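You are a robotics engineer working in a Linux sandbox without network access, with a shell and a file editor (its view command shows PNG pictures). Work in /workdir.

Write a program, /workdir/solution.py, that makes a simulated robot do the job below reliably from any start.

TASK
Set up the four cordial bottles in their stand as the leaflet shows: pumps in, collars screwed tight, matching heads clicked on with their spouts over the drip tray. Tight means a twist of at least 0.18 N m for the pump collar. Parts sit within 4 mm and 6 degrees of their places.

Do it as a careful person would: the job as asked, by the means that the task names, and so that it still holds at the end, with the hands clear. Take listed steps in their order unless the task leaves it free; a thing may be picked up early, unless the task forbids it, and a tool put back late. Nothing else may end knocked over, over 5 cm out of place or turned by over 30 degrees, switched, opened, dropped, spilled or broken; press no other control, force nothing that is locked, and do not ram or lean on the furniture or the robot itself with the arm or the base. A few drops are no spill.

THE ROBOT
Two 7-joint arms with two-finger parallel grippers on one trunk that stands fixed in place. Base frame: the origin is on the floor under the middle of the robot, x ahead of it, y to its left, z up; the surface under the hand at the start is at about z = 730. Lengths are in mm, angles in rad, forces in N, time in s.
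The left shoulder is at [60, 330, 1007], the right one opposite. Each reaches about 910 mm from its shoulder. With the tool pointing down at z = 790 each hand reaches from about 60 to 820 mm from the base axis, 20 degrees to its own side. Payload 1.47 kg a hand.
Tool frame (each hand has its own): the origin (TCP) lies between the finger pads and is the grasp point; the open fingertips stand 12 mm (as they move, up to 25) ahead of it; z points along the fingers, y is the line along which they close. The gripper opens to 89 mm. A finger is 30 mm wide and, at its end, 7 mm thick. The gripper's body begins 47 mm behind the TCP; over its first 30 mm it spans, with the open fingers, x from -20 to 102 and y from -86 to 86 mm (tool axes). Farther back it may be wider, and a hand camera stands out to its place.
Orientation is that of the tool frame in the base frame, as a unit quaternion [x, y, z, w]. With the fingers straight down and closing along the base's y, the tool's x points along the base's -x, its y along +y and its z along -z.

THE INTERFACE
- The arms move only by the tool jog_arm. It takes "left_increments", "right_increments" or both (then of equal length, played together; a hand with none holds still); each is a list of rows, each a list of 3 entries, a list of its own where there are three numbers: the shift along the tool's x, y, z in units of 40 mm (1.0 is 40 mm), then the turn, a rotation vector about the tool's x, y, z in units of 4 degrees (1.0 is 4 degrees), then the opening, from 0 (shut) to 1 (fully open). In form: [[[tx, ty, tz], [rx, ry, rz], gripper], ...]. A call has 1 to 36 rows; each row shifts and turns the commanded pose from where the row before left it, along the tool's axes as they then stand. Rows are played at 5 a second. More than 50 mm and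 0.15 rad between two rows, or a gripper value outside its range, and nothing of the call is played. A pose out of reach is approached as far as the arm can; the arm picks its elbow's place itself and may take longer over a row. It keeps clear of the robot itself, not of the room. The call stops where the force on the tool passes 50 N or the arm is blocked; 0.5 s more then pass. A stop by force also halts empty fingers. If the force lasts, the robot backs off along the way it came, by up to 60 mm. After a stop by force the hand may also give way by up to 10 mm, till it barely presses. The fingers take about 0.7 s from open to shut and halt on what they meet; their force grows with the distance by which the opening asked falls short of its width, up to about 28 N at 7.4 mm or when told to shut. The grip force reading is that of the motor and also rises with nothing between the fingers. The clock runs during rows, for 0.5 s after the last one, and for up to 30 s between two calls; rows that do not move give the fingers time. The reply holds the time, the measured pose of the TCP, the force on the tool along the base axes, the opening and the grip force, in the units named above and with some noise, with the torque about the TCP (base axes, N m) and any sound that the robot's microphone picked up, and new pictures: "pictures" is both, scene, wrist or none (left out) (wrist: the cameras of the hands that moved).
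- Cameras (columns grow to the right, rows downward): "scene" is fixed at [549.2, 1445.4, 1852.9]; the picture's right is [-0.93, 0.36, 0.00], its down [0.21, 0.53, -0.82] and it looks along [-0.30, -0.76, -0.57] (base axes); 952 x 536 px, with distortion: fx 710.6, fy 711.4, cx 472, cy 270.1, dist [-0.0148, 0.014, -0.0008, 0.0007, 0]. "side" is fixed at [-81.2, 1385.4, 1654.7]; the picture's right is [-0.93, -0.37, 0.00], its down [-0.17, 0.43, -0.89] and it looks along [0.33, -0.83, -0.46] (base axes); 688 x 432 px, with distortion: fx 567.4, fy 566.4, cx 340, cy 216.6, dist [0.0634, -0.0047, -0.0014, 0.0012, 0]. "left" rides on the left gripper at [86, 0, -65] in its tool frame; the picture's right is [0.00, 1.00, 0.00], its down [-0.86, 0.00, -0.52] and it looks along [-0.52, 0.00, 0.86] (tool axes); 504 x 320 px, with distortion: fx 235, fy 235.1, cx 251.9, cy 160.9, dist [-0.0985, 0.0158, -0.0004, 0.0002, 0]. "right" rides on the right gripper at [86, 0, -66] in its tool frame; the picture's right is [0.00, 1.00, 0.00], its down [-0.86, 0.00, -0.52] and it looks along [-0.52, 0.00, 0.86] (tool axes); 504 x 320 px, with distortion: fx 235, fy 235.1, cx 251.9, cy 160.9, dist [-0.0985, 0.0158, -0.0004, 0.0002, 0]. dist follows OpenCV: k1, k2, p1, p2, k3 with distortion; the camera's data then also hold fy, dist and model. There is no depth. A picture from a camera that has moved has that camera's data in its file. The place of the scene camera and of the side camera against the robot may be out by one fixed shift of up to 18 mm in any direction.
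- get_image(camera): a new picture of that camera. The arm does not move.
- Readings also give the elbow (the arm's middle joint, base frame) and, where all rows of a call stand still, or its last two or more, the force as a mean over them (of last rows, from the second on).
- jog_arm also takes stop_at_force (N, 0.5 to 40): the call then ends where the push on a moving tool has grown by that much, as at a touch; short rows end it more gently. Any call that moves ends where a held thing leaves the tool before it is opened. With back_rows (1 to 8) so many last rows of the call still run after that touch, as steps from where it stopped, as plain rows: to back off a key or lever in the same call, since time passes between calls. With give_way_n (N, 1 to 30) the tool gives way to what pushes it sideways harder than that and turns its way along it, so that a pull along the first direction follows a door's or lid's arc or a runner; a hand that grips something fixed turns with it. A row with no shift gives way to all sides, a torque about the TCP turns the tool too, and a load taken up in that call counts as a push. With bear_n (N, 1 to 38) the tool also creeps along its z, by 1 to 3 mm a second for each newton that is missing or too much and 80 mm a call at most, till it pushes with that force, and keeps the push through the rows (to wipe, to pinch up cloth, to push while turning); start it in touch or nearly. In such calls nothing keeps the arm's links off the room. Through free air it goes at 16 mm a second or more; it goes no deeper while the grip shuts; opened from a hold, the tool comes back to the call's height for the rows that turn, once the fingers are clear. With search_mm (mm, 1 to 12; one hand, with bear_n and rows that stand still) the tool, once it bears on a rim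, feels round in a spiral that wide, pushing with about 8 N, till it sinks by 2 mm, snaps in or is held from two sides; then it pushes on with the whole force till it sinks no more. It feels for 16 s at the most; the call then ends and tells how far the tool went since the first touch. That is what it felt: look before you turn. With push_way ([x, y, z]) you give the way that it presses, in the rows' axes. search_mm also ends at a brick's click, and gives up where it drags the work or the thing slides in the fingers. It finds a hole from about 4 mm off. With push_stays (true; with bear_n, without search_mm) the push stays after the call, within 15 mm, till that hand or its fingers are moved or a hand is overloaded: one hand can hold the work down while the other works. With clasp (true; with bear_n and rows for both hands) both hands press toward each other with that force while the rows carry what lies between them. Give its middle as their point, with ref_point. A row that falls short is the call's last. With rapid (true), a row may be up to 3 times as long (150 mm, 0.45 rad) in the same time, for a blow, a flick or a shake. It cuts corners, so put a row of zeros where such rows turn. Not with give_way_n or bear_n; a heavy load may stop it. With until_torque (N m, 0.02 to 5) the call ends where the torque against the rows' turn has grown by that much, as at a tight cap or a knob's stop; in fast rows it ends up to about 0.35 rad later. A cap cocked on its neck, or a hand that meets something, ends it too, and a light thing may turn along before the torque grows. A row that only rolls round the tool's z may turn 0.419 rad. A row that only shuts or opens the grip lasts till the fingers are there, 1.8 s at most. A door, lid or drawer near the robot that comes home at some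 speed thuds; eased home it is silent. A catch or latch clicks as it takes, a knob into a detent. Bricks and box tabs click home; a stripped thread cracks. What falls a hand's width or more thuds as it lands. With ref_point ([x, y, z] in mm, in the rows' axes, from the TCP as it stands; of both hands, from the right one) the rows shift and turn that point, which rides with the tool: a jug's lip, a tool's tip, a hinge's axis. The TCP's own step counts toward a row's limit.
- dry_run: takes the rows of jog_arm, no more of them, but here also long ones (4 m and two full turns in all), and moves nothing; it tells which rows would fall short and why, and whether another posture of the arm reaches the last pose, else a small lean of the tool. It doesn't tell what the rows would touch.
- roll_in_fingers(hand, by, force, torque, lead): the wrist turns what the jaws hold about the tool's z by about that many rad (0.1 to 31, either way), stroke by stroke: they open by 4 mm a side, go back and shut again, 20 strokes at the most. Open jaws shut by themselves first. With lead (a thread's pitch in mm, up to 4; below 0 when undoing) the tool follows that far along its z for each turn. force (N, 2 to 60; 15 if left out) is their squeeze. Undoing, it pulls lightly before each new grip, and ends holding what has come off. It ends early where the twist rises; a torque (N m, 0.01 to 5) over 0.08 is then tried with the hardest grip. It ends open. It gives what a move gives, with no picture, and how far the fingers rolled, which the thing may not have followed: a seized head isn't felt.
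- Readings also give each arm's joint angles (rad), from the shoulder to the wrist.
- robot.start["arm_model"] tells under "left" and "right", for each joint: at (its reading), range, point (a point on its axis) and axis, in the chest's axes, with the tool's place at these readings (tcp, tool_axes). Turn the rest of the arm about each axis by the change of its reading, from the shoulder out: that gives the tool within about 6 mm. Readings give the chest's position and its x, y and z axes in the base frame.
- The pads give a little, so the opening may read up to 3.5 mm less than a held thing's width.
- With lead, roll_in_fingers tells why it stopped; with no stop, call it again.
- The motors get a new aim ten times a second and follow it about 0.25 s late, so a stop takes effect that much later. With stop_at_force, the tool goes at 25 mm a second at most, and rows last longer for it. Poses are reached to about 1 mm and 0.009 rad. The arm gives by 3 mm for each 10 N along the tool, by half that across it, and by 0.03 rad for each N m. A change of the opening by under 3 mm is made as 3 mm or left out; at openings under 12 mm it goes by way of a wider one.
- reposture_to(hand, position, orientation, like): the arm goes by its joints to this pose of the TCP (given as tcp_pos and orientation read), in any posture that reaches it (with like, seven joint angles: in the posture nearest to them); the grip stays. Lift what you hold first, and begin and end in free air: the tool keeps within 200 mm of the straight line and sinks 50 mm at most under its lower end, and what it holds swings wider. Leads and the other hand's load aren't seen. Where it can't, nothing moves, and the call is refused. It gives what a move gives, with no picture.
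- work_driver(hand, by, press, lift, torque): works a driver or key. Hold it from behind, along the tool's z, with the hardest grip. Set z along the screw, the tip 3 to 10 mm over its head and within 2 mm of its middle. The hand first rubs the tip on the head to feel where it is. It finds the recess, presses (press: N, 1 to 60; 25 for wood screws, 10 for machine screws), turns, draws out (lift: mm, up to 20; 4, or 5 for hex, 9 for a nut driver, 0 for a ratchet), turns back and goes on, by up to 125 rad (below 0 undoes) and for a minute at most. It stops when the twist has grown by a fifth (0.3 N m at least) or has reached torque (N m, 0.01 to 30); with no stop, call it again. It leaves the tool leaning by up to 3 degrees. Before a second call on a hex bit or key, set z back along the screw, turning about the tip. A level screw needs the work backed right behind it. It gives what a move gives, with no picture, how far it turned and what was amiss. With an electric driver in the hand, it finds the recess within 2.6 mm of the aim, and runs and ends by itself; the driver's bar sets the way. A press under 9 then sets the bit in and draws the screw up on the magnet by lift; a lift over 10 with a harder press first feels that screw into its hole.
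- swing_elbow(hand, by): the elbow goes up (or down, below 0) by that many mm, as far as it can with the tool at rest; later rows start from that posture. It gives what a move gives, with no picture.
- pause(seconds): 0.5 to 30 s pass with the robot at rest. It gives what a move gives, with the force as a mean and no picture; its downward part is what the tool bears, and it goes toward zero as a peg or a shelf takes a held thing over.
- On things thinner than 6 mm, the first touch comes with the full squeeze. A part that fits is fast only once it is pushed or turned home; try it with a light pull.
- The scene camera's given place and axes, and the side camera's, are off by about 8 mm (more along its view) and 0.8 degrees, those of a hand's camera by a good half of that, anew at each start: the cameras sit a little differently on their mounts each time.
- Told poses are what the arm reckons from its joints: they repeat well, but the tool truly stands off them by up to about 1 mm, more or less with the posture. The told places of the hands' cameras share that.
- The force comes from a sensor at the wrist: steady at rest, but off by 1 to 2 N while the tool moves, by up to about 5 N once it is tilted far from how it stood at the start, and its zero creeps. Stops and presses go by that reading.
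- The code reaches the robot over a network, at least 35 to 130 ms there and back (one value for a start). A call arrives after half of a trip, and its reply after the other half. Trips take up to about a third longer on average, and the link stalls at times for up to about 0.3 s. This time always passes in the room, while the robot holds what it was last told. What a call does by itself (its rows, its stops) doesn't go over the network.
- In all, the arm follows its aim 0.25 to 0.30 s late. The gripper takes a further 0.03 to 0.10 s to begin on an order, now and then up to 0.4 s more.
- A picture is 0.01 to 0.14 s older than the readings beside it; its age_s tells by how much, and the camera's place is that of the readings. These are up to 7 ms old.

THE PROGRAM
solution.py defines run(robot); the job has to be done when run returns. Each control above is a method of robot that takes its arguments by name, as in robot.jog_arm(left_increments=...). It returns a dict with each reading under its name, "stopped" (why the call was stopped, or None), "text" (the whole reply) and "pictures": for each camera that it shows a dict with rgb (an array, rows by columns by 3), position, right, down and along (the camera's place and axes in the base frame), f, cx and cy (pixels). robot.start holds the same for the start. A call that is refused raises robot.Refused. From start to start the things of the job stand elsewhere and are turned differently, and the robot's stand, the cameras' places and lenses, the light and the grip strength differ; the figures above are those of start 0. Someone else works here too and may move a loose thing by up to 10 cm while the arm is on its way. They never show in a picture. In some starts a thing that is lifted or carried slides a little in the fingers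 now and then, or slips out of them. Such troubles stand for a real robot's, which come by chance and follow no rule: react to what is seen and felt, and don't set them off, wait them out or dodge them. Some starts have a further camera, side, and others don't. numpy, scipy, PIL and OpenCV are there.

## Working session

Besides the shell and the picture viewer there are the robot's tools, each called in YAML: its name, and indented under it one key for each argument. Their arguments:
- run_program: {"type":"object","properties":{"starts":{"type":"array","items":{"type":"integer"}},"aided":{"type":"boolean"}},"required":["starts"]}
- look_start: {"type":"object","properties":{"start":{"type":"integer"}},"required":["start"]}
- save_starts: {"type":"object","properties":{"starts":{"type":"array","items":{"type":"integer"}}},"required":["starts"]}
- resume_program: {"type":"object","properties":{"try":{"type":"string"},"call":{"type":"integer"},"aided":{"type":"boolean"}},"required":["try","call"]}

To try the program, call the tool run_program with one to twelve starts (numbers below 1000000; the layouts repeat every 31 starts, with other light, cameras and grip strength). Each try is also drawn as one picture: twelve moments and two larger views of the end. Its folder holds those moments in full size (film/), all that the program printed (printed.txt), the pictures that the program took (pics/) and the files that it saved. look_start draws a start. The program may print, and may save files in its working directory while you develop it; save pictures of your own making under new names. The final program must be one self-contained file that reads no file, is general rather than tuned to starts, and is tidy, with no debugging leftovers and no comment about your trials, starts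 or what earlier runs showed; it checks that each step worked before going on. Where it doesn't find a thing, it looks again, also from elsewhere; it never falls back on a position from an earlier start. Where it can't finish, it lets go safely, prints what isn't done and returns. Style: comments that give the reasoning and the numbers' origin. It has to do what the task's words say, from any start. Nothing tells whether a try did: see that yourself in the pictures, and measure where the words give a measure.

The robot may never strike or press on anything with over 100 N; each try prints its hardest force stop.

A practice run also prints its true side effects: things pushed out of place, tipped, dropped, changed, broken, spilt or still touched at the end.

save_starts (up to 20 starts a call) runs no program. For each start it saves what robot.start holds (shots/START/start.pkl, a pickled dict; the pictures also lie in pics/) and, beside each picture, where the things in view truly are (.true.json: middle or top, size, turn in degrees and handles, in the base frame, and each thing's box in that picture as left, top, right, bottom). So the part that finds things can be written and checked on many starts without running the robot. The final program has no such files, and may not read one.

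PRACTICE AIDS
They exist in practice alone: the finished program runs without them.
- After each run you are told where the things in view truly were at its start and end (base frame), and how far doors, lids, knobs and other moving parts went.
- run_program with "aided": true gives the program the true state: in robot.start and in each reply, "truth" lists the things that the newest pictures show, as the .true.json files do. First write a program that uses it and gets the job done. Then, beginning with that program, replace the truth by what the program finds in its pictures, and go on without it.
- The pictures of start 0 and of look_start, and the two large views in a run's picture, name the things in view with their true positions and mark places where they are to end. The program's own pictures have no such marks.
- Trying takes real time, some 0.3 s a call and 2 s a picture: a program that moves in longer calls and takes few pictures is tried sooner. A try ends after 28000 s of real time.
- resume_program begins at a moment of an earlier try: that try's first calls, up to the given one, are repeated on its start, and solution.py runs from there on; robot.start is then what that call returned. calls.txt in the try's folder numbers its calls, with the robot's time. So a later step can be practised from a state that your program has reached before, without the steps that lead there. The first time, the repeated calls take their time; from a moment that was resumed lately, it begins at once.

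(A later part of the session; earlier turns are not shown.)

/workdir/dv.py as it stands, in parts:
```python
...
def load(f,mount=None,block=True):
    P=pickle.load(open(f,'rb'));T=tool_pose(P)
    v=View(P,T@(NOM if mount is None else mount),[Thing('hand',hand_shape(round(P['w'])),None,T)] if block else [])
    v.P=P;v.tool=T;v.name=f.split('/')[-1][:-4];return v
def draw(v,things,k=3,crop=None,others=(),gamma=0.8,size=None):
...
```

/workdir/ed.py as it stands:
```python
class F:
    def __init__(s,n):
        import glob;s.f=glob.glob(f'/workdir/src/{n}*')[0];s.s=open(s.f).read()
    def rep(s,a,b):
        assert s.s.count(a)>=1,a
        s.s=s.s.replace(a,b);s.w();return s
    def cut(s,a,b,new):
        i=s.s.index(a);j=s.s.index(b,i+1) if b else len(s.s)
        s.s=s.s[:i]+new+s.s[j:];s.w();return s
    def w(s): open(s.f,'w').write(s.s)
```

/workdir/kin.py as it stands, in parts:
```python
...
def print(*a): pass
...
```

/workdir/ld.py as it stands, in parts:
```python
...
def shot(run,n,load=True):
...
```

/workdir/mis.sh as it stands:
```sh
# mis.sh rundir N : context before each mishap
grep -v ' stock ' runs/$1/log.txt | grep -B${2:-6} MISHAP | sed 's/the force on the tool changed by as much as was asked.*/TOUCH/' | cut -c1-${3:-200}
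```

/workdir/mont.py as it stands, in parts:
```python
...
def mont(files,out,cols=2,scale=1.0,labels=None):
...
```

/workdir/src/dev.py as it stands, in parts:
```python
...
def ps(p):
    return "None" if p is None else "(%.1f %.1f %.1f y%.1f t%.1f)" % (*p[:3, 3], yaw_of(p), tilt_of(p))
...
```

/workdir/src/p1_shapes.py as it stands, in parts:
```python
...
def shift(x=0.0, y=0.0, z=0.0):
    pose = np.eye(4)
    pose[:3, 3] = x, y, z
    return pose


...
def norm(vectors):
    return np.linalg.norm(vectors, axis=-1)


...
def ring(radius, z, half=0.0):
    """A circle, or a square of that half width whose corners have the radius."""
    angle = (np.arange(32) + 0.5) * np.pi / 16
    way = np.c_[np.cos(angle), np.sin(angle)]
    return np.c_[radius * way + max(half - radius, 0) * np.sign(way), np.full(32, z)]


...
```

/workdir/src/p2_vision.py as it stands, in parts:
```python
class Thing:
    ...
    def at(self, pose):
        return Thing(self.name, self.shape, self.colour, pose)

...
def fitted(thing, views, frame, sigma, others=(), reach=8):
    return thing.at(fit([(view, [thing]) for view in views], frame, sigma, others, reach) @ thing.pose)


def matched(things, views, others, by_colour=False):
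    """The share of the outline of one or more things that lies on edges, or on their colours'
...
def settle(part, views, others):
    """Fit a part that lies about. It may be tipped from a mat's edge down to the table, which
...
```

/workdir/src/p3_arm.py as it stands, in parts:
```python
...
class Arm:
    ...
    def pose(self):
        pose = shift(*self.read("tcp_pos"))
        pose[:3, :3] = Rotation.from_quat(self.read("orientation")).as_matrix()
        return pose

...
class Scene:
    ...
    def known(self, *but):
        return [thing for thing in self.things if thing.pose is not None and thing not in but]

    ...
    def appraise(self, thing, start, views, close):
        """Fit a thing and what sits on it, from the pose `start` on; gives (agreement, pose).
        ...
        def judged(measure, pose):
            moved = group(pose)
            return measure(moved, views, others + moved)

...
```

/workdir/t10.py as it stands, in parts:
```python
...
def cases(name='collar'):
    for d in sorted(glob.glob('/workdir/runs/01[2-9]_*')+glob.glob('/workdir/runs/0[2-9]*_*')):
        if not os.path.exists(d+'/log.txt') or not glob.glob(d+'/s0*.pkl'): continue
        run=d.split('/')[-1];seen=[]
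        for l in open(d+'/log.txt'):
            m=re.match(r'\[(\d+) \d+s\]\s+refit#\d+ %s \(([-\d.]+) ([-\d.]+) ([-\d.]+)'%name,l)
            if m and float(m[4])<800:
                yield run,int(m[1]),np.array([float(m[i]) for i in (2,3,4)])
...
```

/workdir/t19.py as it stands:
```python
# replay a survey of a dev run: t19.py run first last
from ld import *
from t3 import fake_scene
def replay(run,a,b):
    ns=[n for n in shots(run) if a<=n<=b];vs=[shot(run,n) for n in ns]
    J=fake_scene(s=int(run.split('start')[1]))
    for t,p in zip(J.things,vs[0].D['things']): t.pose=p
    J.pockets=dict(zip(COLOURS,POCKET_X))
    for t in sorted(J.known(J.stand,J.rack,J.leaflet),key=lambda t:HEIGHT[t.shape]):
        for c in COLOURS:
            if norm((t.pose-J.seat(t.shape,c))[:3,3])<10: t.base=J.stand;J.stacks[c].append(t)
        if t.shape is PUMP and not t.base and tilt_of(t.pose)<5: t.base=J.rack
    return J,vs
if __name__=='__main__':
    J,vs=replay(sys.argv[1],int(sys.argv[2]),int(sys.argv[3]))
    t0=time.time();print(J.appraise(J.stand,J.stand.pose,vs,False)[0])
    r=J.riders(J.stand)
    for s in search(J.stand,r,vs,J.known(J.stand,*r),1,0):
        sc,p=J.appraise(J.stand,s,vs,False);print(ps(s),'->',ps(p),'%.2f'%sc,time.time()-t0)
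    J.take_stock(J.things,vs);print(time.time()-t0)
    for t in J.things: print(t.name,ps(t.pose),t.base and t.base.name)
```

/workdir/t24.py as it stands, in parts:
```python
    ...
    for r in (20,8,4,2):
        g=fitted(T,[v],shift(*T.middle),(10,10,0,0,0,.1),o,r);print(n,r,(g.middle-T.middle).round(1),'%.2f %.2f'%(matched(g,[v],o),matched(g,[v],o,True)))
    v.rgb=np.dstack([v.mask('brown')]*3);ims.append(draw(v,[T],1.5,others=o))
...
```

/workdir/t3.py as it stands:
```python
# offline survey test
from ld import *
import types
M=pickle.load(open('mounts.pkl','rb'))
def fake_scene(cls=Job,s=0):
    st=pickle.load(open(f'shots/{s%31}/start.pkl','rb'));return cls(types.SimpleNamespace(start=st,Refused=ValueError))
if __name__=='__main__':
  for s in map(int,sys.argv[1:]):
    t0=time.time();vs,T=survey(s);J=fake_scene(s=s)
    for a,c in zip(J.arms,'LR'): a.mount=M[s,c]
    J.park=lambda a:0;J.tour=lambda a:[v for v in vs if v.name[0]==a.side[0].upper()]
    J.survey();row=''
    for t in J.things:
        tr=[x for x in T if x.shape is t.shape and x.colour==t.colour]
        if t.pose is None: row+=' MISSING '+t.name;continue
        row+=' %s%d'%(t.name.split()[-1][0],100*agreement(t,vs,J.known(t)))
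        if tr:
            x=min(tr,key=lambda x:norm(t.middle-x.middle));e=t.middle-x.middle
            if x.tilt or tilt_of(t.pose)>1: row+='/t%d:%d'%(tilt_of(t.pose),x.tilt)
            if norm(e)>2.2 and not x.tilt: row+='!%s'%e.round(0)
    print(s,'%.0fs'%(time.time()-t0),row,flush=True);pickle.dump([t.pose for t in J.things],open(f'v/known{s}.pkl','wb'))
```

```bash
cd /workdir && grep -n "INSTALL" runs/020_start129/log.txt | tail -5; awk -F'[[ ]' '$2>=520 && $2<=575' runs/020_start129/log.txt | grep -v stock | sed 's/the force on the tool changed by as much as was asked.*/TOUCH/' | cut -c1-190
```

```text
586:[349 866s] INSTALL teal head -> teal cpu 144
647:[394 925s] INSTALL green head -> green cpu 150
716:[435 1017s] INSTALL red head -> red cpu 164
775:[478 1080s] INSTALL yellow head -> yellow cpu 169
840:[527 1142s] INSTALL green head -> green cpu 177
[520 1135s]      . r jog_  (649.3 21.8 952.6 y-164.8 t16.6) w 25.6 F [ 2.5  1.  19.2] T [ 0.01 -0.02  0.01] 
[521 1136s]      . r jog_  (648.5 21.4 952.8 y-164.7 t16.3) w 25.6 F [ 2.4  1.  13.6] T [ 0.07 -0.07  0.02] 
[522 1136s]      . r jog_  (648.7 21.3 952.9 y-164.6 t15.8) w 25.6 F [2.3 1.1 9.3] T [0.05 0.   0.02] 
[523 1137s]      . r jog_  (648.9 21.1 953.0 y-164.6 t15.5) w 25.6 F [1.6 0.9 5.5] T [ 0.06 -0.04  0.01] 
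[524 1138s]      . r jog_  (649.3 21.5 952.5 y-164.6 t15.3) w 25.6 F [1.4 0.5 4.2] T [0.02 0.04 0.01] 
[525 1140s]      . r jog_  (649.1 21.4 952.4 y-164.6 t15.3) w 41.2 F [0.4 0.  0.2] T [0.   0.09 0.01] 
[526 1141s]      . r jog_  (648.9 21.2 990.4 y-164.6 t15.2) w 41.2 F [ 0.6 -0.1 -0.1] T [0.01 0.1  0.  ] 
[527 1142s]      . r jog_  (648.9 21.2 990.6 y-164.6 t15.2) w 41.2 F [ 0.7 -0.1 -0.2] T [0.02 0.11 0.01] 
[527 1142s]   confirm#206 yellow head (652.2 22.7 917.7 y-94.2 t0.0) d [-0.   0.2  0.2] agr 0.6 ERR far
[527 1142s] INSTALL green head -> green cpu 177
[527 1142s] TAKE green head right cost 13.5 grasp 12.7 foot 0 tool (504.1 -258.9 774.6 y170.3 t30.0) way [0. 0. 1.]
[528 1149s]      . r jog_  (648.9 21.2 990.6 y-164.6 t15.2) w 41.2 F [0.6 0.  0. ] T [0.   0.11 0.  ] 
[529 1152s]      . r repo  (504.4 -258.5 969.8 y170.4 t29.9) w 41.2 F [ 0.6 -0.4  0. ] T [0.03 0.09 0.  ] 
[530 1154s]      . r repo  (504.3 -258.2 839.8 y170.4 t29.9) w 41.2 F [ 0.4 -0.3  0.6] T [ 0.01  0.02 -0.01] 
[531 1154s]      . r jog_  (504.4 -258.2 839.8 y170.4 t29.9) w 41.2 F [ 0.5 -0.1  0.5] T [-0.01  0.04  0.01] 
[531 1154s]   refit#207 green head (498.8 -258.1 736.0 y60.0 t0.0) d [-0.5 -0.2  0. ] agr 0.6 ERR [0.3 1.6 0.5] tilt 0
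[532 1157s]      . r jog_ {'stop_at_force': 6} (503.2 -259.7 803.0 y170.0 t30.2) w 41.2 F [ 0.2 -0.2  0.4] T [0.   0.02 0.  ] 
[533 1158s]      . r jog_  (503.2 -259.7 803.1 y170.0 t30.1) w 41.2 F [0.4 0.  0.4] T [-0.02  0.05  0.02] 
[533 1158s]   refit#208 green head (498.5 -258.1 736.0 y60.0 t0.0) d [-0.3  0.   0. ] agr 0.57 ERR [-0.   1.6  0.5] tilt 0
[534 1160s]      . r jog_ {'stop_at_force': 6} (503.8 -259.3 774.4 y170.0 t30.1) w 41.2 F [0.3 0.2 0.3] T [-0.04  0.03  0.04] 
[535 1161s]      . r jog_  (503.5 -259.4 774.4 y170.0 t30.2) w 25.6 F [ 0.2 -0.3  0.2] T [0.01 0.07 0.  ] 
[536 1162s]      . r jog_  (502.9 -259.1 839.2 y170.0 t30.1) w 25.6 F [ 0.6 -0.2  0.2] T [0.01 0.08 0.01] 
[537 1163s]      . r jog_  (503.1 -259.0 838.9 y170.0 t30.3) w 25.6 F [ 0.5 -0.1  0.3] T [0.   0.06 0.01] 
[537 1163s]   hold#209 green head change [0.2 0.0 0.5 | -0.0 -0.0 0.1] vs nominal [0.4 0.0 0.7 | 0.0 0.2 0.1] agr 0.55 ERR [-0.7  0.7  0.5] tilt 0
[537 1163s] PLACE right cost 0.8 grasp 12.7 foot 0 tool (656.8 160.6 955.4 y15.9 t30.2) way [0. 0. 1.]
[538 1166s]      . r repo  (503.3 -259.2 968.2 y170.2 t30.3) w 25.6 F [ 0.5 -0.4  0.2] T [ 0.04  0.07 -0.02] 
[539 1170s]      . r repo  (591.2 118.8 1069.0 y15.9 t30.2) w 25.6 F [-0.1 -0.1  0.1] T [0.02 0.02 0.01] 
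[540 1172s]      . r repo  (635.8 157.1 1010.1 y15.9 t30.2) w 25.6 F [ 0.5 -0.3  0.4] T [0.03 0.13 0.02] 
[541 1174s]      . r jog_  (635.8 157.1 1009.8 y15.9 t30.2) w 25.6 F [ 0.4 -0.5  0.5] T [0.06 0.12 0.04] 
[541 1174s]   hold#210 green head change [-2.0 -0.0 0.5 | -0.0 -0.0 0.3] vs nominal [-1.6 -0.0 1.2 | 0.0 0.2 0.4] agr 0.47 ERR [-1.4  0.4  0.9] tilt 0
[541 1174s]   refit#211 stand (631.9 128.7 730.0 y-94.1 t0.0) d [-0.2 -0.3 -0. ] agr 0.5 ERR [-1.1  0.7  0. ] tilt 0
[541 1174s]   refit#212 pump (663.1 162.1 766.0 y-134.3 t0.0) d [1.3 0.5 0. ] agr 0.58 ERR [0.1 1.1 0. ] tilt 0
[541 1174s]   refit#213 collar (662.4 161.5 874.0 y-94.1 t0.0) d [ 0.6 -0.2  0. ] agr 0.51 ERR [0.4 0.5 0.5] tilt 0
[542 1176s]      . r repo  (659.1 160.9 991.0 y15.4 t30.2) w 25.6 F [0.9 0.3 0.1] T [-0.05  0.16 -0.01] 
[543 1176s]      . r jog_  (659.6 160.8 981.0 y15.4 t30.3) w 25.6 F [ 0.5 -0.5  0.4] T [0.06 0.1  0.04] 
[544 1177s]      . r jog_  (659.4 160.8 979.7 y15.4 t30.2) w 25.6 F [ 0.3 -0.4  0. ] T [0.06 0.07 0.03] 
[544 1177s]   hold#214 green head change [-0.0 -0.0 -0.0 | -0.0 0.0 -0.1] vs nominal [-1.7 -0.1 1.2 | 0.0 0.2 0.4] agr 0.45 ERR [-1.8  0.2  1.9] tilt 0
[544 1177s]   refit#215 stand (631.9 128.9 730.0 y-94.1 t0.0) d [ 0.   0.2 -0. ] agr 0.46 ERR [-1.1  0.9  0. ] tilt 0
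[544 1177s]   refit#216 pump (663.8 162.5 766.0 y-134.3 t0.0) d [2.  0.7 0. ] agr 0.58 ERR [0.8 1.5 0. ] tilt 0
[544 1177s]   refit#217 collar (662.5 161.8 874.0 y-94.1 t0.0) d [ 0.7 -0.   0. ] agr 0.5 ERR [0.5 0.8 0.5] tilt 0
[545 1180s]      . r jog_ {'stop_at_force': 6} (660.3 161.4 969.8 y15.9 t30.2) w 25.6 F [0.2 0.  0.3] T [-0.01  0.09  0.  ] 
[546 1182s]      . r jog_ {'stop_at_force': 6} (660.5 162.1 966.0 y15.7 t30.3) w 25.6 F [-0.2 -0.8  1.6] T [0.05 0.14 0.04] stopped in row 2 (right hand): TOUCH
[546 1182s]   down: left 11.1 lateral [0.6 0.8]
[547 1182s]      . r jog_  (660.1 160.9 965.9 y15.7 t30.4) w 25.6 F [ 0.1 -0.7  2.3] T [0.07 0.13 0.05] 
[548 1183s]      . r jog_  (659.8 160.9 965.6 y15.7 t30.4) w 25.6 F [-0.2 -0.5  3.7] T [0.04 0.12 0.03] 
[549 1184s]      . r jog_  (660.7 161.6 966.0 y15.7 t30.5) w 25.6 F [-0.9 -0.8  5.4] T [-0.01  0.11  0.01] 
[550 1185s]      . r jog_  (659.7 161.2 965.7 y15.7 t30.5) w 25.6 F [-0.6 -1.   6.3] T [0.01 0.13 0.03] 
[551 1186s]      . r jog_  (659.8 161.3 965.7 y15.7 t30.5) w 25.6 F [-0.6 -1.1  7.3] T [0.   0.15 0.03] 
[552 1187s]      . r jog_  (659.9 161.6 965.7 y15.7 t30.7) w 25.6 F [-0.9 -1.2  8.9] T [-0.01  0.16  0.02] 
[553 1188s]      . r jog_  (659.6 161.6 965.4 y15.6 t30.9) w 25.6 F [-1.1 -1.4 10.4] T [-0.01  0.12  0.02] 
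[554 1189s]      . r jog_  (659.8 161.9 965.2 y15.6 t30.9) w 25.6 F [-1.4 -1.4 11.9] T [-0.07  0.2   0.  ] 
[555 1189s]      . r jog_  (659.8 161.4 965.1 y15.6 t31.0) w 25.6 F [-1.7 -1.3 12.4] T [-0.03  0.19  0.01] 
[556 1190s]      . r jog_  (660.6 161.8 965.4 y15.7 t30.9) w 25.6 F [-2.5 -1.7 14.2] T [-0.04  0.21  0.03] 
[557 1191s]      . r jog_  (659.9 161.5 965.2 y15.6 t31.2) w 25.6 F [-1.8 -1.3 14.2] T [-0.07  0.12 -0.01] 
[558 1192s]      . r jog_  (660.4 161.7 965.2 y15.5 t31.3) w 25.6 F [-2.6 -1.5 16.2] T [-0.07  0.18  0.  ] 
[559 1193s]      . r jog_  (660.1 161.3 965.0 y15.5 t31.4) w 25.6 F [-2.3 -1.3 17. ] T [-0.03  0.16  0.  ] 
[560 1194s]      . r jog_  (659.6 161.4 957.2 y15.6 t31.1) w 25.6 F [-1.  -0.3 11.8] T [0.02 0.08 0.02] 
[561 1194s]      . r jog_  (659.7 161.5 957.2 y15.6 t31.2) w 25.6 F [-1.1 -0.7 12.6] T [0.02 0.13 0.04] 
[562 1195s]      . r jog_  (659.7 161.6 956.2 y15.5 t31.2) w 25.6 F [-1.5 -1.4 13.1] T [0.03 0.14 0.04] heard: snap
[563 1196s]      . r jog_  (659.3 161.2 956.0 y15.6 t30.8) w 25.6 F [-0.3  0.2  8.7] T [0.03 0.09 0.03] 
[564 1197s]      . r jog_  (659.8 161.4 956.0 y15.7 t30.7) w 25.6 F [-0.5 -0.2  6.2] T [0.04 0.15 0.06] 
[565 1198s]      . r jog_  (659.7 161.0 955.9 y15.7 t30.6) w 25.6 F [0.  0.5 3.9] T [0.07 0.05 0.03] 
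[566 1199s]      . r jog_  (660.3 160.0 952.8 y15.7 t30.6) w 41.6 F [ 0.3 -0.2  0.2] T [0.03 0.08 0.02] 
[567 1200s]      . r jog_  (659.9 160.6 993.0 y15.7 t30.6) w 41.6 F [0.2 0.2 0.1] T [-0.02  0.07 -0.01] 
[568 1201s]      . r jog_  (659.9 160.6 993.1 y15.7 t30.6) w 41.6 F [0.1 0.4 0.6] T [-0.06  0.08 -0.03] 
[568 1201s]   confirm#218 green head (663.8 162.9 917.7 y-95.0 t1.3) d [1.  1.1 0.7] agr 0.59 ERR [ 0.7  1.9 -0.3] tilt 3
[569 1208s]      . r repo  (400.2 -420.3 1069.7 y15.0 t11.8) w 41.6 F [ 0.5 -0.2  0. ] T [0.03 0.09 0.  ] 
[570 1215s]      . l repo  (400.0 119.7 1080.3 y0.1 t10.2) w 41.2 F [-0.3 -0.2  0. ] T [ 0.03 -0.04 -0.02] 
[571 1216s]      . l jog_  (400.0 119.8 1080.3 y0.1 t10.2) w 20.0 F [-0.3 -0.2  0. ] T [ 0.03 -0.05 -0.02] 
[572 1217s]      . l jog_  (400.0 119.8 1080.3 y0.1 t10.2) w 20.0 F [-0.3 -0.2 -0.1] T [ 0.04 -0.04 -0.02] 
[573 1222s]      . l repo  (500.5 229.7 1070.1 y-90.2 t0.2) w 20.0 F [-0.4 -0.2  0. ] T [ 0.03 -0.07 -0.02] 
[574 1224s]      . l jog_  (500.3 229.8 1069.7 y-90.2 t0.2) w 50.0 F [-0.5 -0.2  0. ] T [ 0.03 -0.07 -0.01] 
[575 1224s]      . l jog_  (500.3 229.8 1069.8 y-90.2 t0.2) w 50.0 F [-0.4 -0.3  0. ] T [ 0.04 -0.06 -0.01] 
```

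```bash
cd /workdir && cat > fin.py <<'E'
# final state of the parts in each dev run, against the stand
import glob,pickle,sys,numpy as np
for d in sum([sorted(glob.glob('runs/'+a)) for a in sys.argv[1:]],[]):
    T={}
    for f in sorted(glob.glob(d+'/s0*.pkl'))[-9:]:
        for t in pickle.load(open(f,'rb'))['truth'] or []: T[t['name'],tuple(np.round(np.array(t['centre'])/1))]=t
    T=list(T.values());S=[t for t in T if t['name']=='bottle stand'][-1]
    print(d[5:],' | '.join('%s '%n[-6:]+' '.join('%.1f/%d'%(t['centre'][2],t['tilt']) for t in T if t['name']==n) for n in ('pump head','pump','pump collar')))
E
python3 fin.py '020_*' '019_*'; python3 - <<'E'
import pickle
D=pickle.load(open('/workdir/runs/020_start129/s0568.pkl','rb'))
for t in D['truth']:
    if t['name']=='pump head': print(t)
E
grep -E "collar \(43" runs/020_start136/log.txt | cut -c1-170; grep -E "stock" runs/020_start147/log.txt | head -19| cut -c1-150
```

```text
020_start125 p head 929.0/0 929.0/0 929.0/0 | pump 847.0/0 847.0/0 847.0/0 847.0/0 | collar 883.0/0 883.0/0 883.0/0 883.0/0
020_start126 p head 929.0/0 929.0/0 929.0/1 | pump 847.0/0 847.0/0 847.0/0 847.0/0 | collar 883.0/0 883.0/0 883.0/0 883.0/0
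020_start129 p head 929.0/0 931.0/3 929.0/0 | pump 847.0/0 847.0/0 847.0/0 847.0/0 | collar 883.0/0 883.0/0 883.0/0 883.0/0
020_start132 p head 929.0/0 930.0/2 929.0/0 | pump 847.0/0 847.0/0 847.0/0 847.0/0 | collar 883.0/0 883.0/0 883.0/0 883.0/0
020_start135 p head 929.0/0 929.0/1 929.0/1 | pump 847.0/0 847.0/0 847.0/0 847.0/0 | collar 883.0/0 883.0/0 883.0/0 883.0/0
020_start136 p head 929.0/1 929.0/0 929.0/0 | pump 847.0/0 847.0/0 847.0/0 847.0/0 | collar 883.0/0 883.0/0 883.0/0 883.0/0
020_start139 p head 929.0/0 929.0/0 930.0/0 | pump 847.0/0 847.0/0 847.0/0 847.0/0 | collar 883.0/0 883.0/0 883.0/0 883.0/0
020_start143 p head 929.0/0 929.0/0 929.0/0 | pump 847.0/0 847.0/0 847.0/0 847.0/0 | collar 883.0/0 883.0/0 883.0/0 883.0/0
020_start144 p head 929.0/0 929.0/0 929.0/0 | pump 847.0/0 847.0/0 847.0/0 847.0/0 | collar 883.0/0 883.0/0 883.0/0 883.0/0
020_start147 p head 929.0/0 929.0/0 929.0/0 | pump 847.0/0 847.0/0 847.0/0 847.0/0 | collar 883.0/0 883.0/0 883.0/0 883.0/0
020_start148 p head 929.0/0 929.0/0 929.0/1 | pump 847.0/0 847.0/0 847.0/0 847.0/0 | collar 883.0/0 883.0/0 883.0/0 883.0/0
020_start149 p head 929.0/0 929.0/0 929.0/0 | pump 847.0/0 847.0/0 847.0/0 847.0/0 | collar 883.0/0 883.0/0 883.0/0 883.0/0
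019_start109 p head 929.0/0 929.0/0 929.0/0 | pump 847.0/0 847.0/0 847.0/0 847.0/0 | collar 883.0/0 883.0/0 883.0/0 883.0/0
019_start111 p head 929.0/0 929.0/1 929.0/0 | pump 847.0/0 847.0/0 847.0/0 847.0/0 | collar 883.0/0 883.0/0 883.0/0 883.0/0
019_start114 p head 929.0/0 929.0/0 929.0/0 | pump 847.0/0 847.0/0 847.0/0 847.0/0 | collar 883.0/0 883.0/0 883.0/0 883.0/0
019_start115 p head 929.0/0 930.0/2 929.0/0 | pump 847.0/0 847.0/0 847.0/0 847.0/0 | collar 883.0/0 883.0/0 883.0/0 883.0/0
019_start119 p head 929.0/0 929.0/0 929.0/0 | pump 847.0/0 847.0/0 847.0/0 847.0/0 | collar 883.0/0 883.0/0 883.0/0 883.0/0
019_start121 p head 748.0/0 742.0/0 748.0/0 | pump 847.0/0 847.0/0 847.0/0 847.0/0 847.0/0 | collar 744.0/14 745.0/0 743.0/13 889.0/0 883.0/0 808.0/14
019_start122 p head 929.0/0 929.0/0 929.0/0 | pump 847.0/0 847.0/0 847.0/0 847.0/0 | collar 883.0/0 883.0/0 883.0/0 883.0/0
019_start75 p head 929.0/0 929.0/0 929.0/0 | pump 847.0/0 847.0/0 847.0/0 847.0/0 | collar 883.0/0 883.0/0 883.0/0 883.0/0
019_start93 p head 929.0/1 929.0/0 929.0/0 | pump 847.0/0 847.0/0 847.0/0 847.0/0 | collar 883.0/0 883.0/0 883.0/0 883.0/0
019_start96 p head 928.0/1 929.0/0 929.0/0 | pump 847.0/0 847.0/0 847.0/0 847.0/0 | collar 883.0/0 883.0/0 883.0/0 883.0/0
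019_start97 p head 930.0/0 929.0/0 929.0/0 | pump 847.0/0 847.0/0 847.0/0 847.0/0 | collar 883.0/0 883.0/0 883.0/0 883.0/0
019_start99 p head 929.0/0 929.0/0 929.0/0 | pump 847.0/0 847.0/0 847.0/0 847.0/0 | collar 883.0/0 883.0/0 883.0/0 883.0/0
{'name': 'pump head', 'centre': [645.0, 232.0, 929.0], 'size': [26.0, 71.0, 25.0], 'yaw': -94.0, 'tilt': 0, 'foot_top_z': [916.0, 941.0]}
{'name': 'pump head', 'centre': [641.0, 163.0, 931.0], 'size': [26.0, 71.0, 25.0], 'yaw': -94.0, 'tilt': 3, 'foot_top_z': [917.0, 945.0]}
{'name': 'pump head', 'centre': [635.0, 93.0, 929.0], 'size': [26.0, 71.0, 25.0], 'yaw': -94.0, 'tilt': 0, 'foot_top_z': [916.0, 941.0]}
[28 60s]    stock collar (433.9 -353.9 730.0 y0.0 t0.0) agr 0.33 ERR [ 1.9 -5.9 -5.5] tilt 0
[317 759s]   refit#144 collar (436.5 -351.6 730.0 y0.0 t0.0) d [2.7 2.3 0. ] agr 0.22 ERR [ 4.5 -3.6 -5.5] tilt 0
[319 762s]   refit#145 collar (436.3 -350.6 730.0 y0.0 t0.0) d [-0.2  1.  -0. ] agr 0.19 ERR [ 4.3 -2.6 -5.5] tilt 0
[348 824s]    stock collar (432.5 -353.8 730.0 y0.0 t0.0) agr 0.35 ERR [ 0.5 -5.8 -5.5] tilt 0
[352 842s]   refit#150 collar (432.7 -353.1 730.0 y0.0 t0.0) d [0.2 0.7 0. ] agr 0.25 ERR [ 0.7 -5.1 -5.5] tilt 0
[354 845s]   refit#151 collar (432.8 -352.5 730.0 y0.0 t0.0) d [0.1 0.7 0. ] agr 0.21 ERR [ 0.8 -4.5 -5.5] tilt 0
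[28 57s]    stock stand (560.5 131.8 730.0 y-85.2 t0.0) agr 0.54 ERR [-0.5  1.8  0. ] tilt 0
[28 57s]    stock pump rack (652.8 -178.7 736.0 y90.1 t0.0) agr 0.65 
[28 57s]    stock leaflet (780.4 -18.1 730.0 y-71.1 t0.0) agr 0.46 
[28 57s]    stock teal bottle (595.6 543.1 736.0 y36.6 t0.0) agr 0.51 ERR [-1.4  2.1  0. ] tilt 0
[28 57s]    stock green bottle (414.8 543.6 736.0 y104.3 t0.0) agr 0.61 ERR [-1.2  0.6  0. ] tilt 0
[28 57s]    stock red bottle (572.1 425.5 736.0 y-5.3 t0.0) agr 0.68 ERR [-0.9  1.5  0. ] tilt 0
[28 57s]    stock yellow bottle (517.9 331.3 736.0 y32.6 t0.0) agr 0.52 ERR [-1.1  0.3  0. ] tilt 0
[28 57s]    stock pump (652.9 -209.8 744.0 y90.1 t0.0) agr 0.60 ERR [2.9 1.2 0. ] tilt 0
[28 57s]    stock pump (652.6 -85.8 744.0 y90.1 t0.0) agr 0.60 ERR [2.6 1.2 0.1] tilt 0
[28 57s]    stock pump (652.5 -147.6 744.0 y90.1 t0.0) agr 0.58 ERR [2.5 1.4 0.1] tilt 0
[28 57s]    stock pump (653.3 -272.2 744.0 y90.1 t0.0) agr 0.59 ERR [3.3 0.8 0. ] tilt 0
[28 57s]    stock teal head (469.8 -105.9 736.0 y-80.3 t0.0) agr 0.60 ERR [0.7 0.3 0.5] tilt 0
[28 57s]    stock green head (449.0 -288.7 736.0 y50.5 t0.0) agr 0.55 ERR [1.3 1.  0.5] tilt 0
[28 57s]    stock red head (430.4 -26.6 731.8 y-99.5 t10.0) agr 0.49 ERR [0.8 1.  2.1] tilt 0
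[28 57s]    stock yellow head (400.5 -190.2 736.0 y67.1 t0.0) agr 0.51 ERR far
[28 57s]    stock collar (588.9 -142.5 736.0 y0.0 t0.0) agr 0.58 ERR [1.9 1.5 0.5] tilt 0
[28 57s]    stock collar (563.5 -54.2 736.0 y0.0 t0.0) agr 0.54 ERR [1.5 1.8 0.5] tilt 0
[28 57s]    stock collar (552.0 -212.8 736.0 y0.0 t0.0) agr 0.51 ERR [2.  1.2 0.5] tilt 0
[28 57s]    stock collar (559.5 -271.2 736.0 y-0.0 t0.0) agr 0.50 ERR [2.5 0.8 0.5] tilt 0
```

```bash
cd /workdir && cat > t25.py <<'E'
from t19 import *
J,vs=replay('020_start136',321,348)
t=min(J.collars,key=lambda t:norm(t.pose[:2,3]-(432,-348)));o=J.known(t)
T=t.at(shift(432,-348,736))
ims=[]
for V in (vs,[shot('020_start136',317)],[shot('020_start136',317),shot('020_start136',319)]):
  for nm,s in (('wrong',t),('true',T)):
    g=settle(s,V,o);f=fitted(s,V,shift(*s.middle),(15,15,0,0,0,0),o);print(nm,ps(g.pose),'%.2f %.2f'%(matched(g,V,o),matched(g,V,o,True)),ps(f.pose),'%.2f %.2f'%(matched(f,V,o),matched(f,V,o,True)))
for v in vs[4:]+[shot('020_start136',317),shot('020_start136',319)]:
    ims+= [draw(v,[T],crop=T,size=260,others=o),draw(v,[t],crop=T,size=260,others=o)]
mont(ims,'v/a.png',6)
E
python3 t25.py
```

```text
wrong (432.5 -353.8 730.0 y0.0 t0.0) 0.40 0.30 (432.5 -353.8 730.0 y0.0 t0.0) 0.40 0.30
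true (432.5 -353.8 730.0 y0.0 t0.0) 0.40 0.30 (431.6 -347.8 736.0 y-0.0 t0.0) 0.70 0.33
wrong (433.6 -353.7 734.3 y-0.3 t14.2) 0.26 0.33 (437.0 -351.5 730.0 y0.0 t0.0) 0.19 0.23
true (431.6 -347.5 736.0 y0.0 t0.0) 0.76 0.79 (431.6 -347.5 736.0 y0.0 t0.0) 0.76 0.79
wrong (431.3 -352.9 736.6 y-0.8 t21.9) 0.19 0.26 (436.3 -350.6 730.0 y0.0 t0.0) 0.16 0.22
true (431.7 -347.4 736.0 y0.0 t0.0) 0.78 0.83 (431.7 -347.4 736.0 y0.0 t0.0) 0.78 0.83
```

View /workdir/v/a.png

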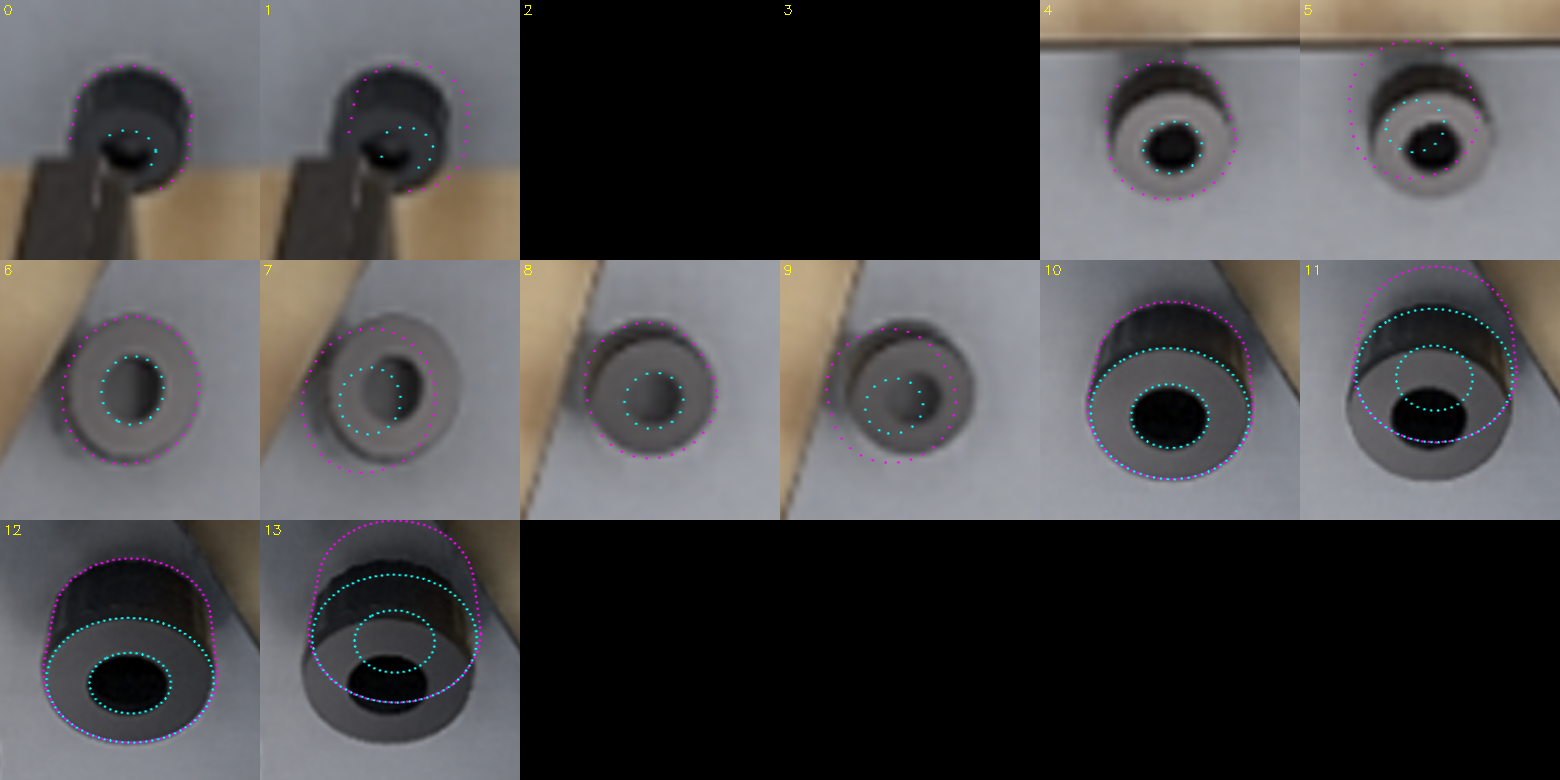

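```bash
cd /workdir && python3 - <<'E'
from ed import F
F('p2').rep("def settle(part, views, others):","def settle(part, views, others, reach=8):").rep('''    for reach in (8, 2):
        part = fitted(part, views, shift(*part.middle), (15, 15, 3, 0.15, 0.15, 0.3), others, reach)
''','''    for pixels in (reach, 2):
        part = fitted(part, views, shift(*part.middle), (15, 15, 3, 0.15, 0.15, 0.3), others, pixels)
''').rep("(15, 15, 0, 0, 0, 0.3), others, 4)","(15, 15, 0, 0, 0, 0.3), others, min(reach, 4))")
F('p3').rep('''                cases.append((0.06, settle(upset, views, others).pose))
''','''                cases.append((0.06, settle(upset, views, others).pose))
            if start is thing.pose and max(judged(matched, pose) for _, pose in cases) < 0.5:
                # A shadow may have drawn the fit aside, so it is also begun from all round.
                cases += [(0.14, settle(thing.at(shift(*aside) @ start), views, others, 8 if close else 2).pose)
                          for aside in ring(5, 0)[::5]]
''')
E
cat > t26.py <<'E'
from t19 import *
J,vs=replay('020_start136',321,348)
t=min(J.collars,key=lambda t:norm(t.pose[:2,3]-(432,-348)));o=J.known(t)
for V,c in ((vs,False),([shot('020_start136',317)],True),([shot('020_start136',317),shot('020_start136',319)],True)):
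    t0=time.time();s,p=J.appraise(t,t.pose,V,c);print(s,ps(p),time.time()-t0)
E
python3 t26.py; grep -h "stock" runs/020_*/log.txt runs/019_*/log.txt | grep -E "collar|head|bottle" | awk '{for(i=1;i<=NF;i++) if($i=="agr" && $(i+1)<0.42) print}' | grep " 7[34][0-9]\." | cut -c1-140
```

```text
0.48123544601182305 (431.6 -347.8 736.0 y0.0 t0.0) 0.8579654693603516
0.7783821726819846 (431.6 -347.5 736.0 y0.0 t0.0) 0.27368640899658203
0.8049348247764619 (431.7 -347.4 736.0 y0.0 t0.0) 0.5092251300811768
[28 59s]    stock collar (426.6 -292.0 732.5 y-0.4 t8.2) agr 0.41 ERR [-0.6 -0.7 -1.1] tilt 11
[28 59s]    stock collar (570.5 -348.8 736.0 y-0.0 t0.0) agr 0.41 ERR [-0.5 -0.8  0.5] tilt 0
[28 59s]    stock collar (627.7 -211.0 736.0 y0.1 t0.0) agr 0.40 ERR [-0.3 -1.   0.5] tilt 0
[28 59s]    stock collar (673.9 -478.1 734.5 y0.3 t14.6) agr 0.33 ERR [-0.8 -0.4  0.7] tilt 13
[482 999s]    stock teal bottle (469.1 3.7 746.0 y-16.2 t0.0) agr 0.39 ERR [-0.9 -0.3 -0. ] tilt 0
[482 999s]    stock green bottle (536.5 -15.4 746.0 y-15.2 t0.0) agr 0.40 ERR [-0.5 -0.4 -0. ] tilt 0
[544 1089s]    stock teal bottle (635.5 74.8 746.0 y-177.7 t0.0) agr 0.29 ERR [-0.5 -0.2 -0. ] tilt 0
[544 1089s]    stock green bottle (565.6 71.2 746.0 y-177.0 t0.0) agr 0.35 ERR [-0.4 -0.8  0. ] tilt 0
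[435 1017s]    stock teal bottle (666.7 231.3 746.0 y-93.1 t0.0) agr 0.37 ERR [-0.3  1.3 -0. ] tilt 0
[435 1017s]    stock green bottle (662.1 161.5 746.0 y-94.0 t0.0) agr 0.37 ERR [ 0.1  0.5 -0. ] tilt 0
[596 1264s]    stock teal bottle (667.2 231.3 746.0 y-93.3 t0.0) agr 0.35 ERR [ 0.2  1.3 -0. ] tilt 0
[596 1264s]    stock green bottle (662.4 161.4 746.0 y-94.1 t0.0) agr 0.37 ERR [-0.6  0.4 -0. ] tilt 0
[479 1018s]    stock green bottle (539.6 165.4 746.0 y-90.8 t0.0) agr 0.38 ERR [-0.4  0.4 -0. ] tilt 0
[592 1177s]    stock green bottle (539.6 165.4 746.0 y-90.9 t0.0) agr 0.39 ERR [-0.4  0.4 -0. ] tilt 0
[28 60s]    stock collar (433.9 -353.9 730.0 y0.0 t0.0) agr 0.33 ERR [ 1.9 -5.9 -5.5] tilt 0
[348 824s]    stock collar (432.5 -353.8 730.0 y0.0 t0.0) agr 0.35 ERR [ 0.5 -5.8 -5.5] tilt 0
[570 1208s]    stock red bottle (401.0 100.1 746.0 y169.8 t0.0) agr 0.41 ERR [-1.   0.1  0. ] tilt 0
[567 1156s]    stock teal bottle (623.8 51.3 746.0 y165.6 t0.0) agr 0.40 ERR [-1.2  0.3  0. ] tilt 0
[543 1100s]    stock green bottle (585.3 168.0 746.0 y-85.0 t0.0) agr 0.40 ERR [-0.7  1.   0. ] tilt 0
[560 1134s]    stock teal bottle (625.8 185.1 746.0 y-96.1 t0.0) agr 0.31 ERR [-1.2  0.1 -0. ] tilt 0
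[614 1278s]    stock teal bottle (668.6 157.6 746.0 y-93.1 t0.0) agr 0.32 ERR [-0.4 -0.4 -0. ] tilt 0
[135 257s]    stock green bottle (606.3 101.5 746.0 y-169.5 t0.0) agr 0.41 ERR [-0.7  0.5  0. ] tilt 0
[600 1218s]    stock teal bottle (674.4 113.5 746.0 y-170.2 t0.0) agr 0.33 ERR [-0.6  1.5  0. ] tilt 0
[600 1218s]    stock green bottle (605.5 100.8 746.0 y-169.5 t0.0) agr 0.36 ERR [-0.5  0.8  0. ] tilt 0
[28 60s]    stock teal head (509.9 -66.8 730.0 y-144.8 t0.0) agr 0.41 ERR [-0.1 -0.5  0.5] tilt 0
[67 163s]    stock teal head (509.7 -66.5 730.0 y-145.0 t0.0) agr 0.40 ERR [-0.2 -0.1  0.5] tilt 0
[413 946s]    stock teal bottle (657.3 205.2 746.0 y177.8 t0.0) agr 0.34 ERR [-0.7  0.2 -0. ] tilt 0
[413 946s]    stock green bottle (655.4 135.3 746.0 y87.9 t0.0) agr 0.40 ERR [-0.6  0.3 -0. ] tilt 0
[413 946s]    stock red bottle (653.5 65.3 746.0 y88.6 t0.0) agr 0.38 ERR [-0.5  0.3 -0. ] tilt 0
[413 946s]    stock teal head (509.7 -67.0 730.0 y-144.9 t0.0) agr 0.40 ERR [-0.2 -0.6  0.5] tilt 0
[413 946s]    stock collar (741.8 -230.3 733.5 y0.1 t11.5) agr 0.29 ERR [-2.3  0.5  3.8] tilt 0
[664 1376s]    stock teal bottle (657.1 205.5 746.0 y177.7 t0.0) agr 0.32 ERR [-0.9  0.5 -0. ] tilt 0
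[664 1376s]    stock green bottle (655.1 135.6 746.0 y87.9 t0.0) agr 0.41 ERR [-0.9  0.6 -0. ] tilt 0
[664 1376s]    stock red bottle (653.2 65.6 746.0 y88.5 t0.0) agr 0.39 ERR [-0.8 -0.4 -0. ] tilt 0
[28 59s]    stock collar (653.8 -150.0 736.0 y0.0 t0.0) agr 0.37 ERR [-0.2 -0.   2.5] tilt 11
[28 52s]    stock collar (462.1 -444.1 736.0 y0.0 t0.0) agr 0.38 ERR [0.1 0.9 0.5] tilt 0
[362 792s]    stock teal bottle (392.0 6.4 746.0 y-13.8 t0.0) agr 0.32 ERR [-1.   0.4  0. ] tilt 0
[362 792s]    stock green bottle (460.2 -9.5 746.0 y-14.0 t0.0) agr 0.40 ERR [0.2 0.5 0. ] tilt 0
[564 1134s]    stock teal bottle (392.3 6.8 746.0 y-14.0 t0.0) agr 0.30 ERR [-0.7  0.8  0. ] tilt 0
[564 1134s]    stock green bottle (460.5 -9.3 746.0 y-14.1 t0.0) agr 0.39 ERR [0.5 0.7 0. ] tilt 0
[552 1086s]    stock teal bottle (616.9 245.9 746.0 y-175.4 t0.0) agr 0.40 ERR [-1.1  1.9 -0. ] tilt 0
[552 1086s]    stock green bottle (621.3 176.0 746.0 y92.9 t0.0) agr 0.36 ERR [-0.7  2.  -0. ] tilt 0
[28 57s]    stock collar (658.5 -381.0 733.5 y0.2 t11.6) agr 0.39 ERR [ 1.9  0.2 -0.2] tilt 11
[577 1128s]    stock teal bottle (628.7 97.3 746.0 y-171.1 t0.0) agr 0.28 ERR [-0.3  1.3 -0. ] tilt 0
[577 1128s]    stock green bottle (559.3 88.8 746.0 y-172.9 t0.0) agr 0.37 ERR [-0.7  0.8 -0. ] tilt 0
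[577 1128s]    stock red bottle (489.8 80.4 746.0 y-172.4 t0.0) agr 0.39 ERR [-0.2  0.4 -0. ] tilt 0
```

```bash
cd /workdir && for r in 135 148; do echo == $r; bash mis.sh 020_start$r 4 230; n=$(grep MISHAP runs/020_start$r/log.txt | sed 's/\[\([0-9]*\).*/\1/'); awk -F'[[ ]' -v n=$n '$2>=n && $2<=n+45' runs/020_start$r/log.txt | grep -E "stock (collar|.* head)|TAKE" | cut -c1-150; done; cat build.py
```

```text
== 135
[449 963s]      . l jog_  (476.2 -86.5 797.8 y5.7 t0.4) w 41.2 F [-0.1  0.2  0.2] T [-0.02  0.    0.  ] 
[449 963s]   refit#192 red head (476.1 -86.4 736.0 y-84.1 t0.0) d [-0.2 -0.  -0. ] agr 0.65 ERR [0.7 0.3 0.5] tilt 0
[450 964s]      . l jog_ {'stop_at_force': 6} (477.3 -86.0 770.2 y5.7 t0.5) w 41.2 F [0.2 0.2 0.2] T [-0.04  0.03  0.  ] 
[451 966s]      . l jog_  (476.9 -85.9 770.2 y5.7 t0.5) w 25.2 F [0.2 0.4 0.1] T [-0.06  0.04  0.  ] 
[451 966s] MISHAP the red head has slipped out of the fingers
[479 1018s]    stock teal head (540.2 234.9 917.5 y-89.5 t0.0) agr 0.61 ERR [-0.3 -0.3  1. ] tilt 0
[479 1018s]    stock green head (539.4 165.7 917.5 y-91.3 t0.0) agr 0.54 ERR [-0.1  1.2 -0. ] tilt 2
[479 1018s]    stock red head (490.2 -86.2 736.0 y-84.2 t0.0) agr 0.61 ERR [-0.2 -0.5  0.5] tilt 0
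[479 1018s]    stock yellow head (356.5 -191.5 736.0 y16.5 t0.0) agr 0.55 ERR far
[479 1018s]    stock collar (539.5 95.5 874.0 y-90.2 t0.0) agr 0.37 ERR [-0.5  0.5  0.5] tilt 0
[479 1018s]    stock collar (539.7 166.2 874.0 y-90.2 t0.0) agr 0.48 ERR [-0.3  1.2  0.5] tilt 0
[479 1018s]    stock collar (539.8 235.4 874.0 y-90.2 t0.0) agr 0.54 ERR [-0.2  0.4  0.5] tilt 0
[479 1018s]    stock collar (539.5 25.4 874.0 y-90.2 t0.0) agr 0.44 ERR [-0.5  0.4  0.5] tilt 0
[479 1018s] TAKE yellow head right cost 0.6 grasp 0.0 foot 0 tool (356.5 -191.5 770.4 y-73.5 t0.0) way [0. 0. 1.]
== 148
[319 716s]      . l jog_  (480.5 -288.9 787.3 y134.5 t44.9) w 52.1 F [ 0.  -0.1 -0.2] T [0.   0.   0.05] 
[319 716s]   refit#145 collar (500.3 -309.1 736.0 y-0.0 t0.0) d [-0.1 -0.2 -0. ] agr 0.56 ERR [0.3 0.9 0.5] tilt 0
[320 717s]      . l jog_ {'stop_at_force': 6} (495.1 -304.3 767.6 y135.5 t44.6) w 52.1 F [ 0.   0.1 -0.2] T [-0.02  0.    0.02] 
[321 719s]      . l jog_  (495.0 -304.3 767.4 y135.5 t44.6) w 35.3 F [-0.1  0.  -0.1] T [-0.01  0.    0.03] 
[321 719s] MISHAP the collar has slipped out of the fingers
[351 777s]    stock teal head (353.9 -267.6 736.0 y149.1 t0.0) agr 0.61 ERR [-0.6 -0.3  0.5] tilt 0
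[351 777s]    stock green head (318.6 -409.8 736.0 y-81.5 t0.0) agr 0.59 ERR [0.4 0.8 0.5] tilt 0
[351 777s]    stock red head (290.4 -127.3 730.0 y-11.1 t0.0) agr 0.59 ERR [0.  0.6 0.5] tilt 0
[351 777s]    stock yellow head (408.3 -353.5 736.0 y79.9 t0.0) agr 0.57 ERR far
[351 777s]    stock collar (405.1 22.4 874.0 y-175.0 t0.0) agr 0.36 ERR [0.1 0.4 0.5] tilt 0
[351 777s]    stock collar (469.9 -279.9 736.0 y-0.0 t0.0) agr 0.49 ERR [-0.1  0.1  0.5] tilt 0
[351 777s]    stock collar (474.7 28.7 874.0 y-175.0 t0.0) agr 0.54 ERR [-0.3  0.7  0.5] tilt 0
[351 777s]    stock collar (544.4 34.9 874.0 y-175.0 t0.0) agr 0.49 ERR [-0.6  0.9  0.5] tilt 0
[351 777s] TAKE collar right cost 11.4 grasp 0.0 foot 0 tool (469.9 -279.9 763.9 y-30.0 t0.0) way [0. 0. 1.]
import sys,glob
dev='dev' in sys.argv
s=''.join(open(f).read() for f in sorted(glob.glob('/workdir/src/p[0-9]*.py')))
if dev: s+=open('/workdir/src/dev.py').read()+''.join(open(f).read() for f in sys.argv[2:])
else: s=''.join(l for l in s.splitlines(True) if not l.rstrip().endswith('#DEV'))
open('/workdir/solution.py','w').write(s);compile(s,'solution.py','exec');print(len(s.splitlines()),'lines')
```

```bash
cd /workdir && for f in $(grep -l "slipped out" runs/*/log.txt); do echo == $f; grep -v " stock " $f | grep -B2 "slipped out" | cut -c1-150; done
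```

```text
== runs/019_start96/log.txt
[148 268s]      . r jog_ {'stop_at_force': 6} (696.2 -422.5 900.4 y169.9 t15.1) w 30.5 F [0.  0.2 0. ] T [-0.01  0.    0.01] 
[149 270s]      . r jog_  (696.3 -422.5 900.3 y169.9 t15.1) w 14.9 F [ 0.2  0.  -0.5] T [0.01 0.   0.01] 
[149 270s] MISHAP the pump has slipped out of the fingers
== runs/020_start135/log.txt
[450 964s]      . l jog_ {'stop_at_force': 6} (477.3 -86.0 770.2 y5.7 t0.5) w 41.2 F [0.2 0.2 0.2] T [-0.04  0.03  0.  ] 
[451 966s]      . l jog_  (476.9 -85.9 770.2 y5.7 t0.5) w 25.2 F [0.2 0.4 0.1] T [-0.06  0.04  0.  ] 
[451 966s] MISHAP the red head has slipped out of the fingers
== runs/020_start148/log.txt
[320 717s]      . l jog_ {'stop_at_force': 6} (495.1 -304.3 767.6 y135.5 t44.6) w 52.1 F [ 0.   0.1 -0.2] T [-0.02  0.    0.02] 
[321 719s]      . l jog_  (495.0 -304.3 767.4 y135.5 t44.6) w 35.3 F [-0.1  0.  -0.1] T [-0.01  0.    0.03] 
[321 719s] MISHAP the collar has slipped out of the fingers
```

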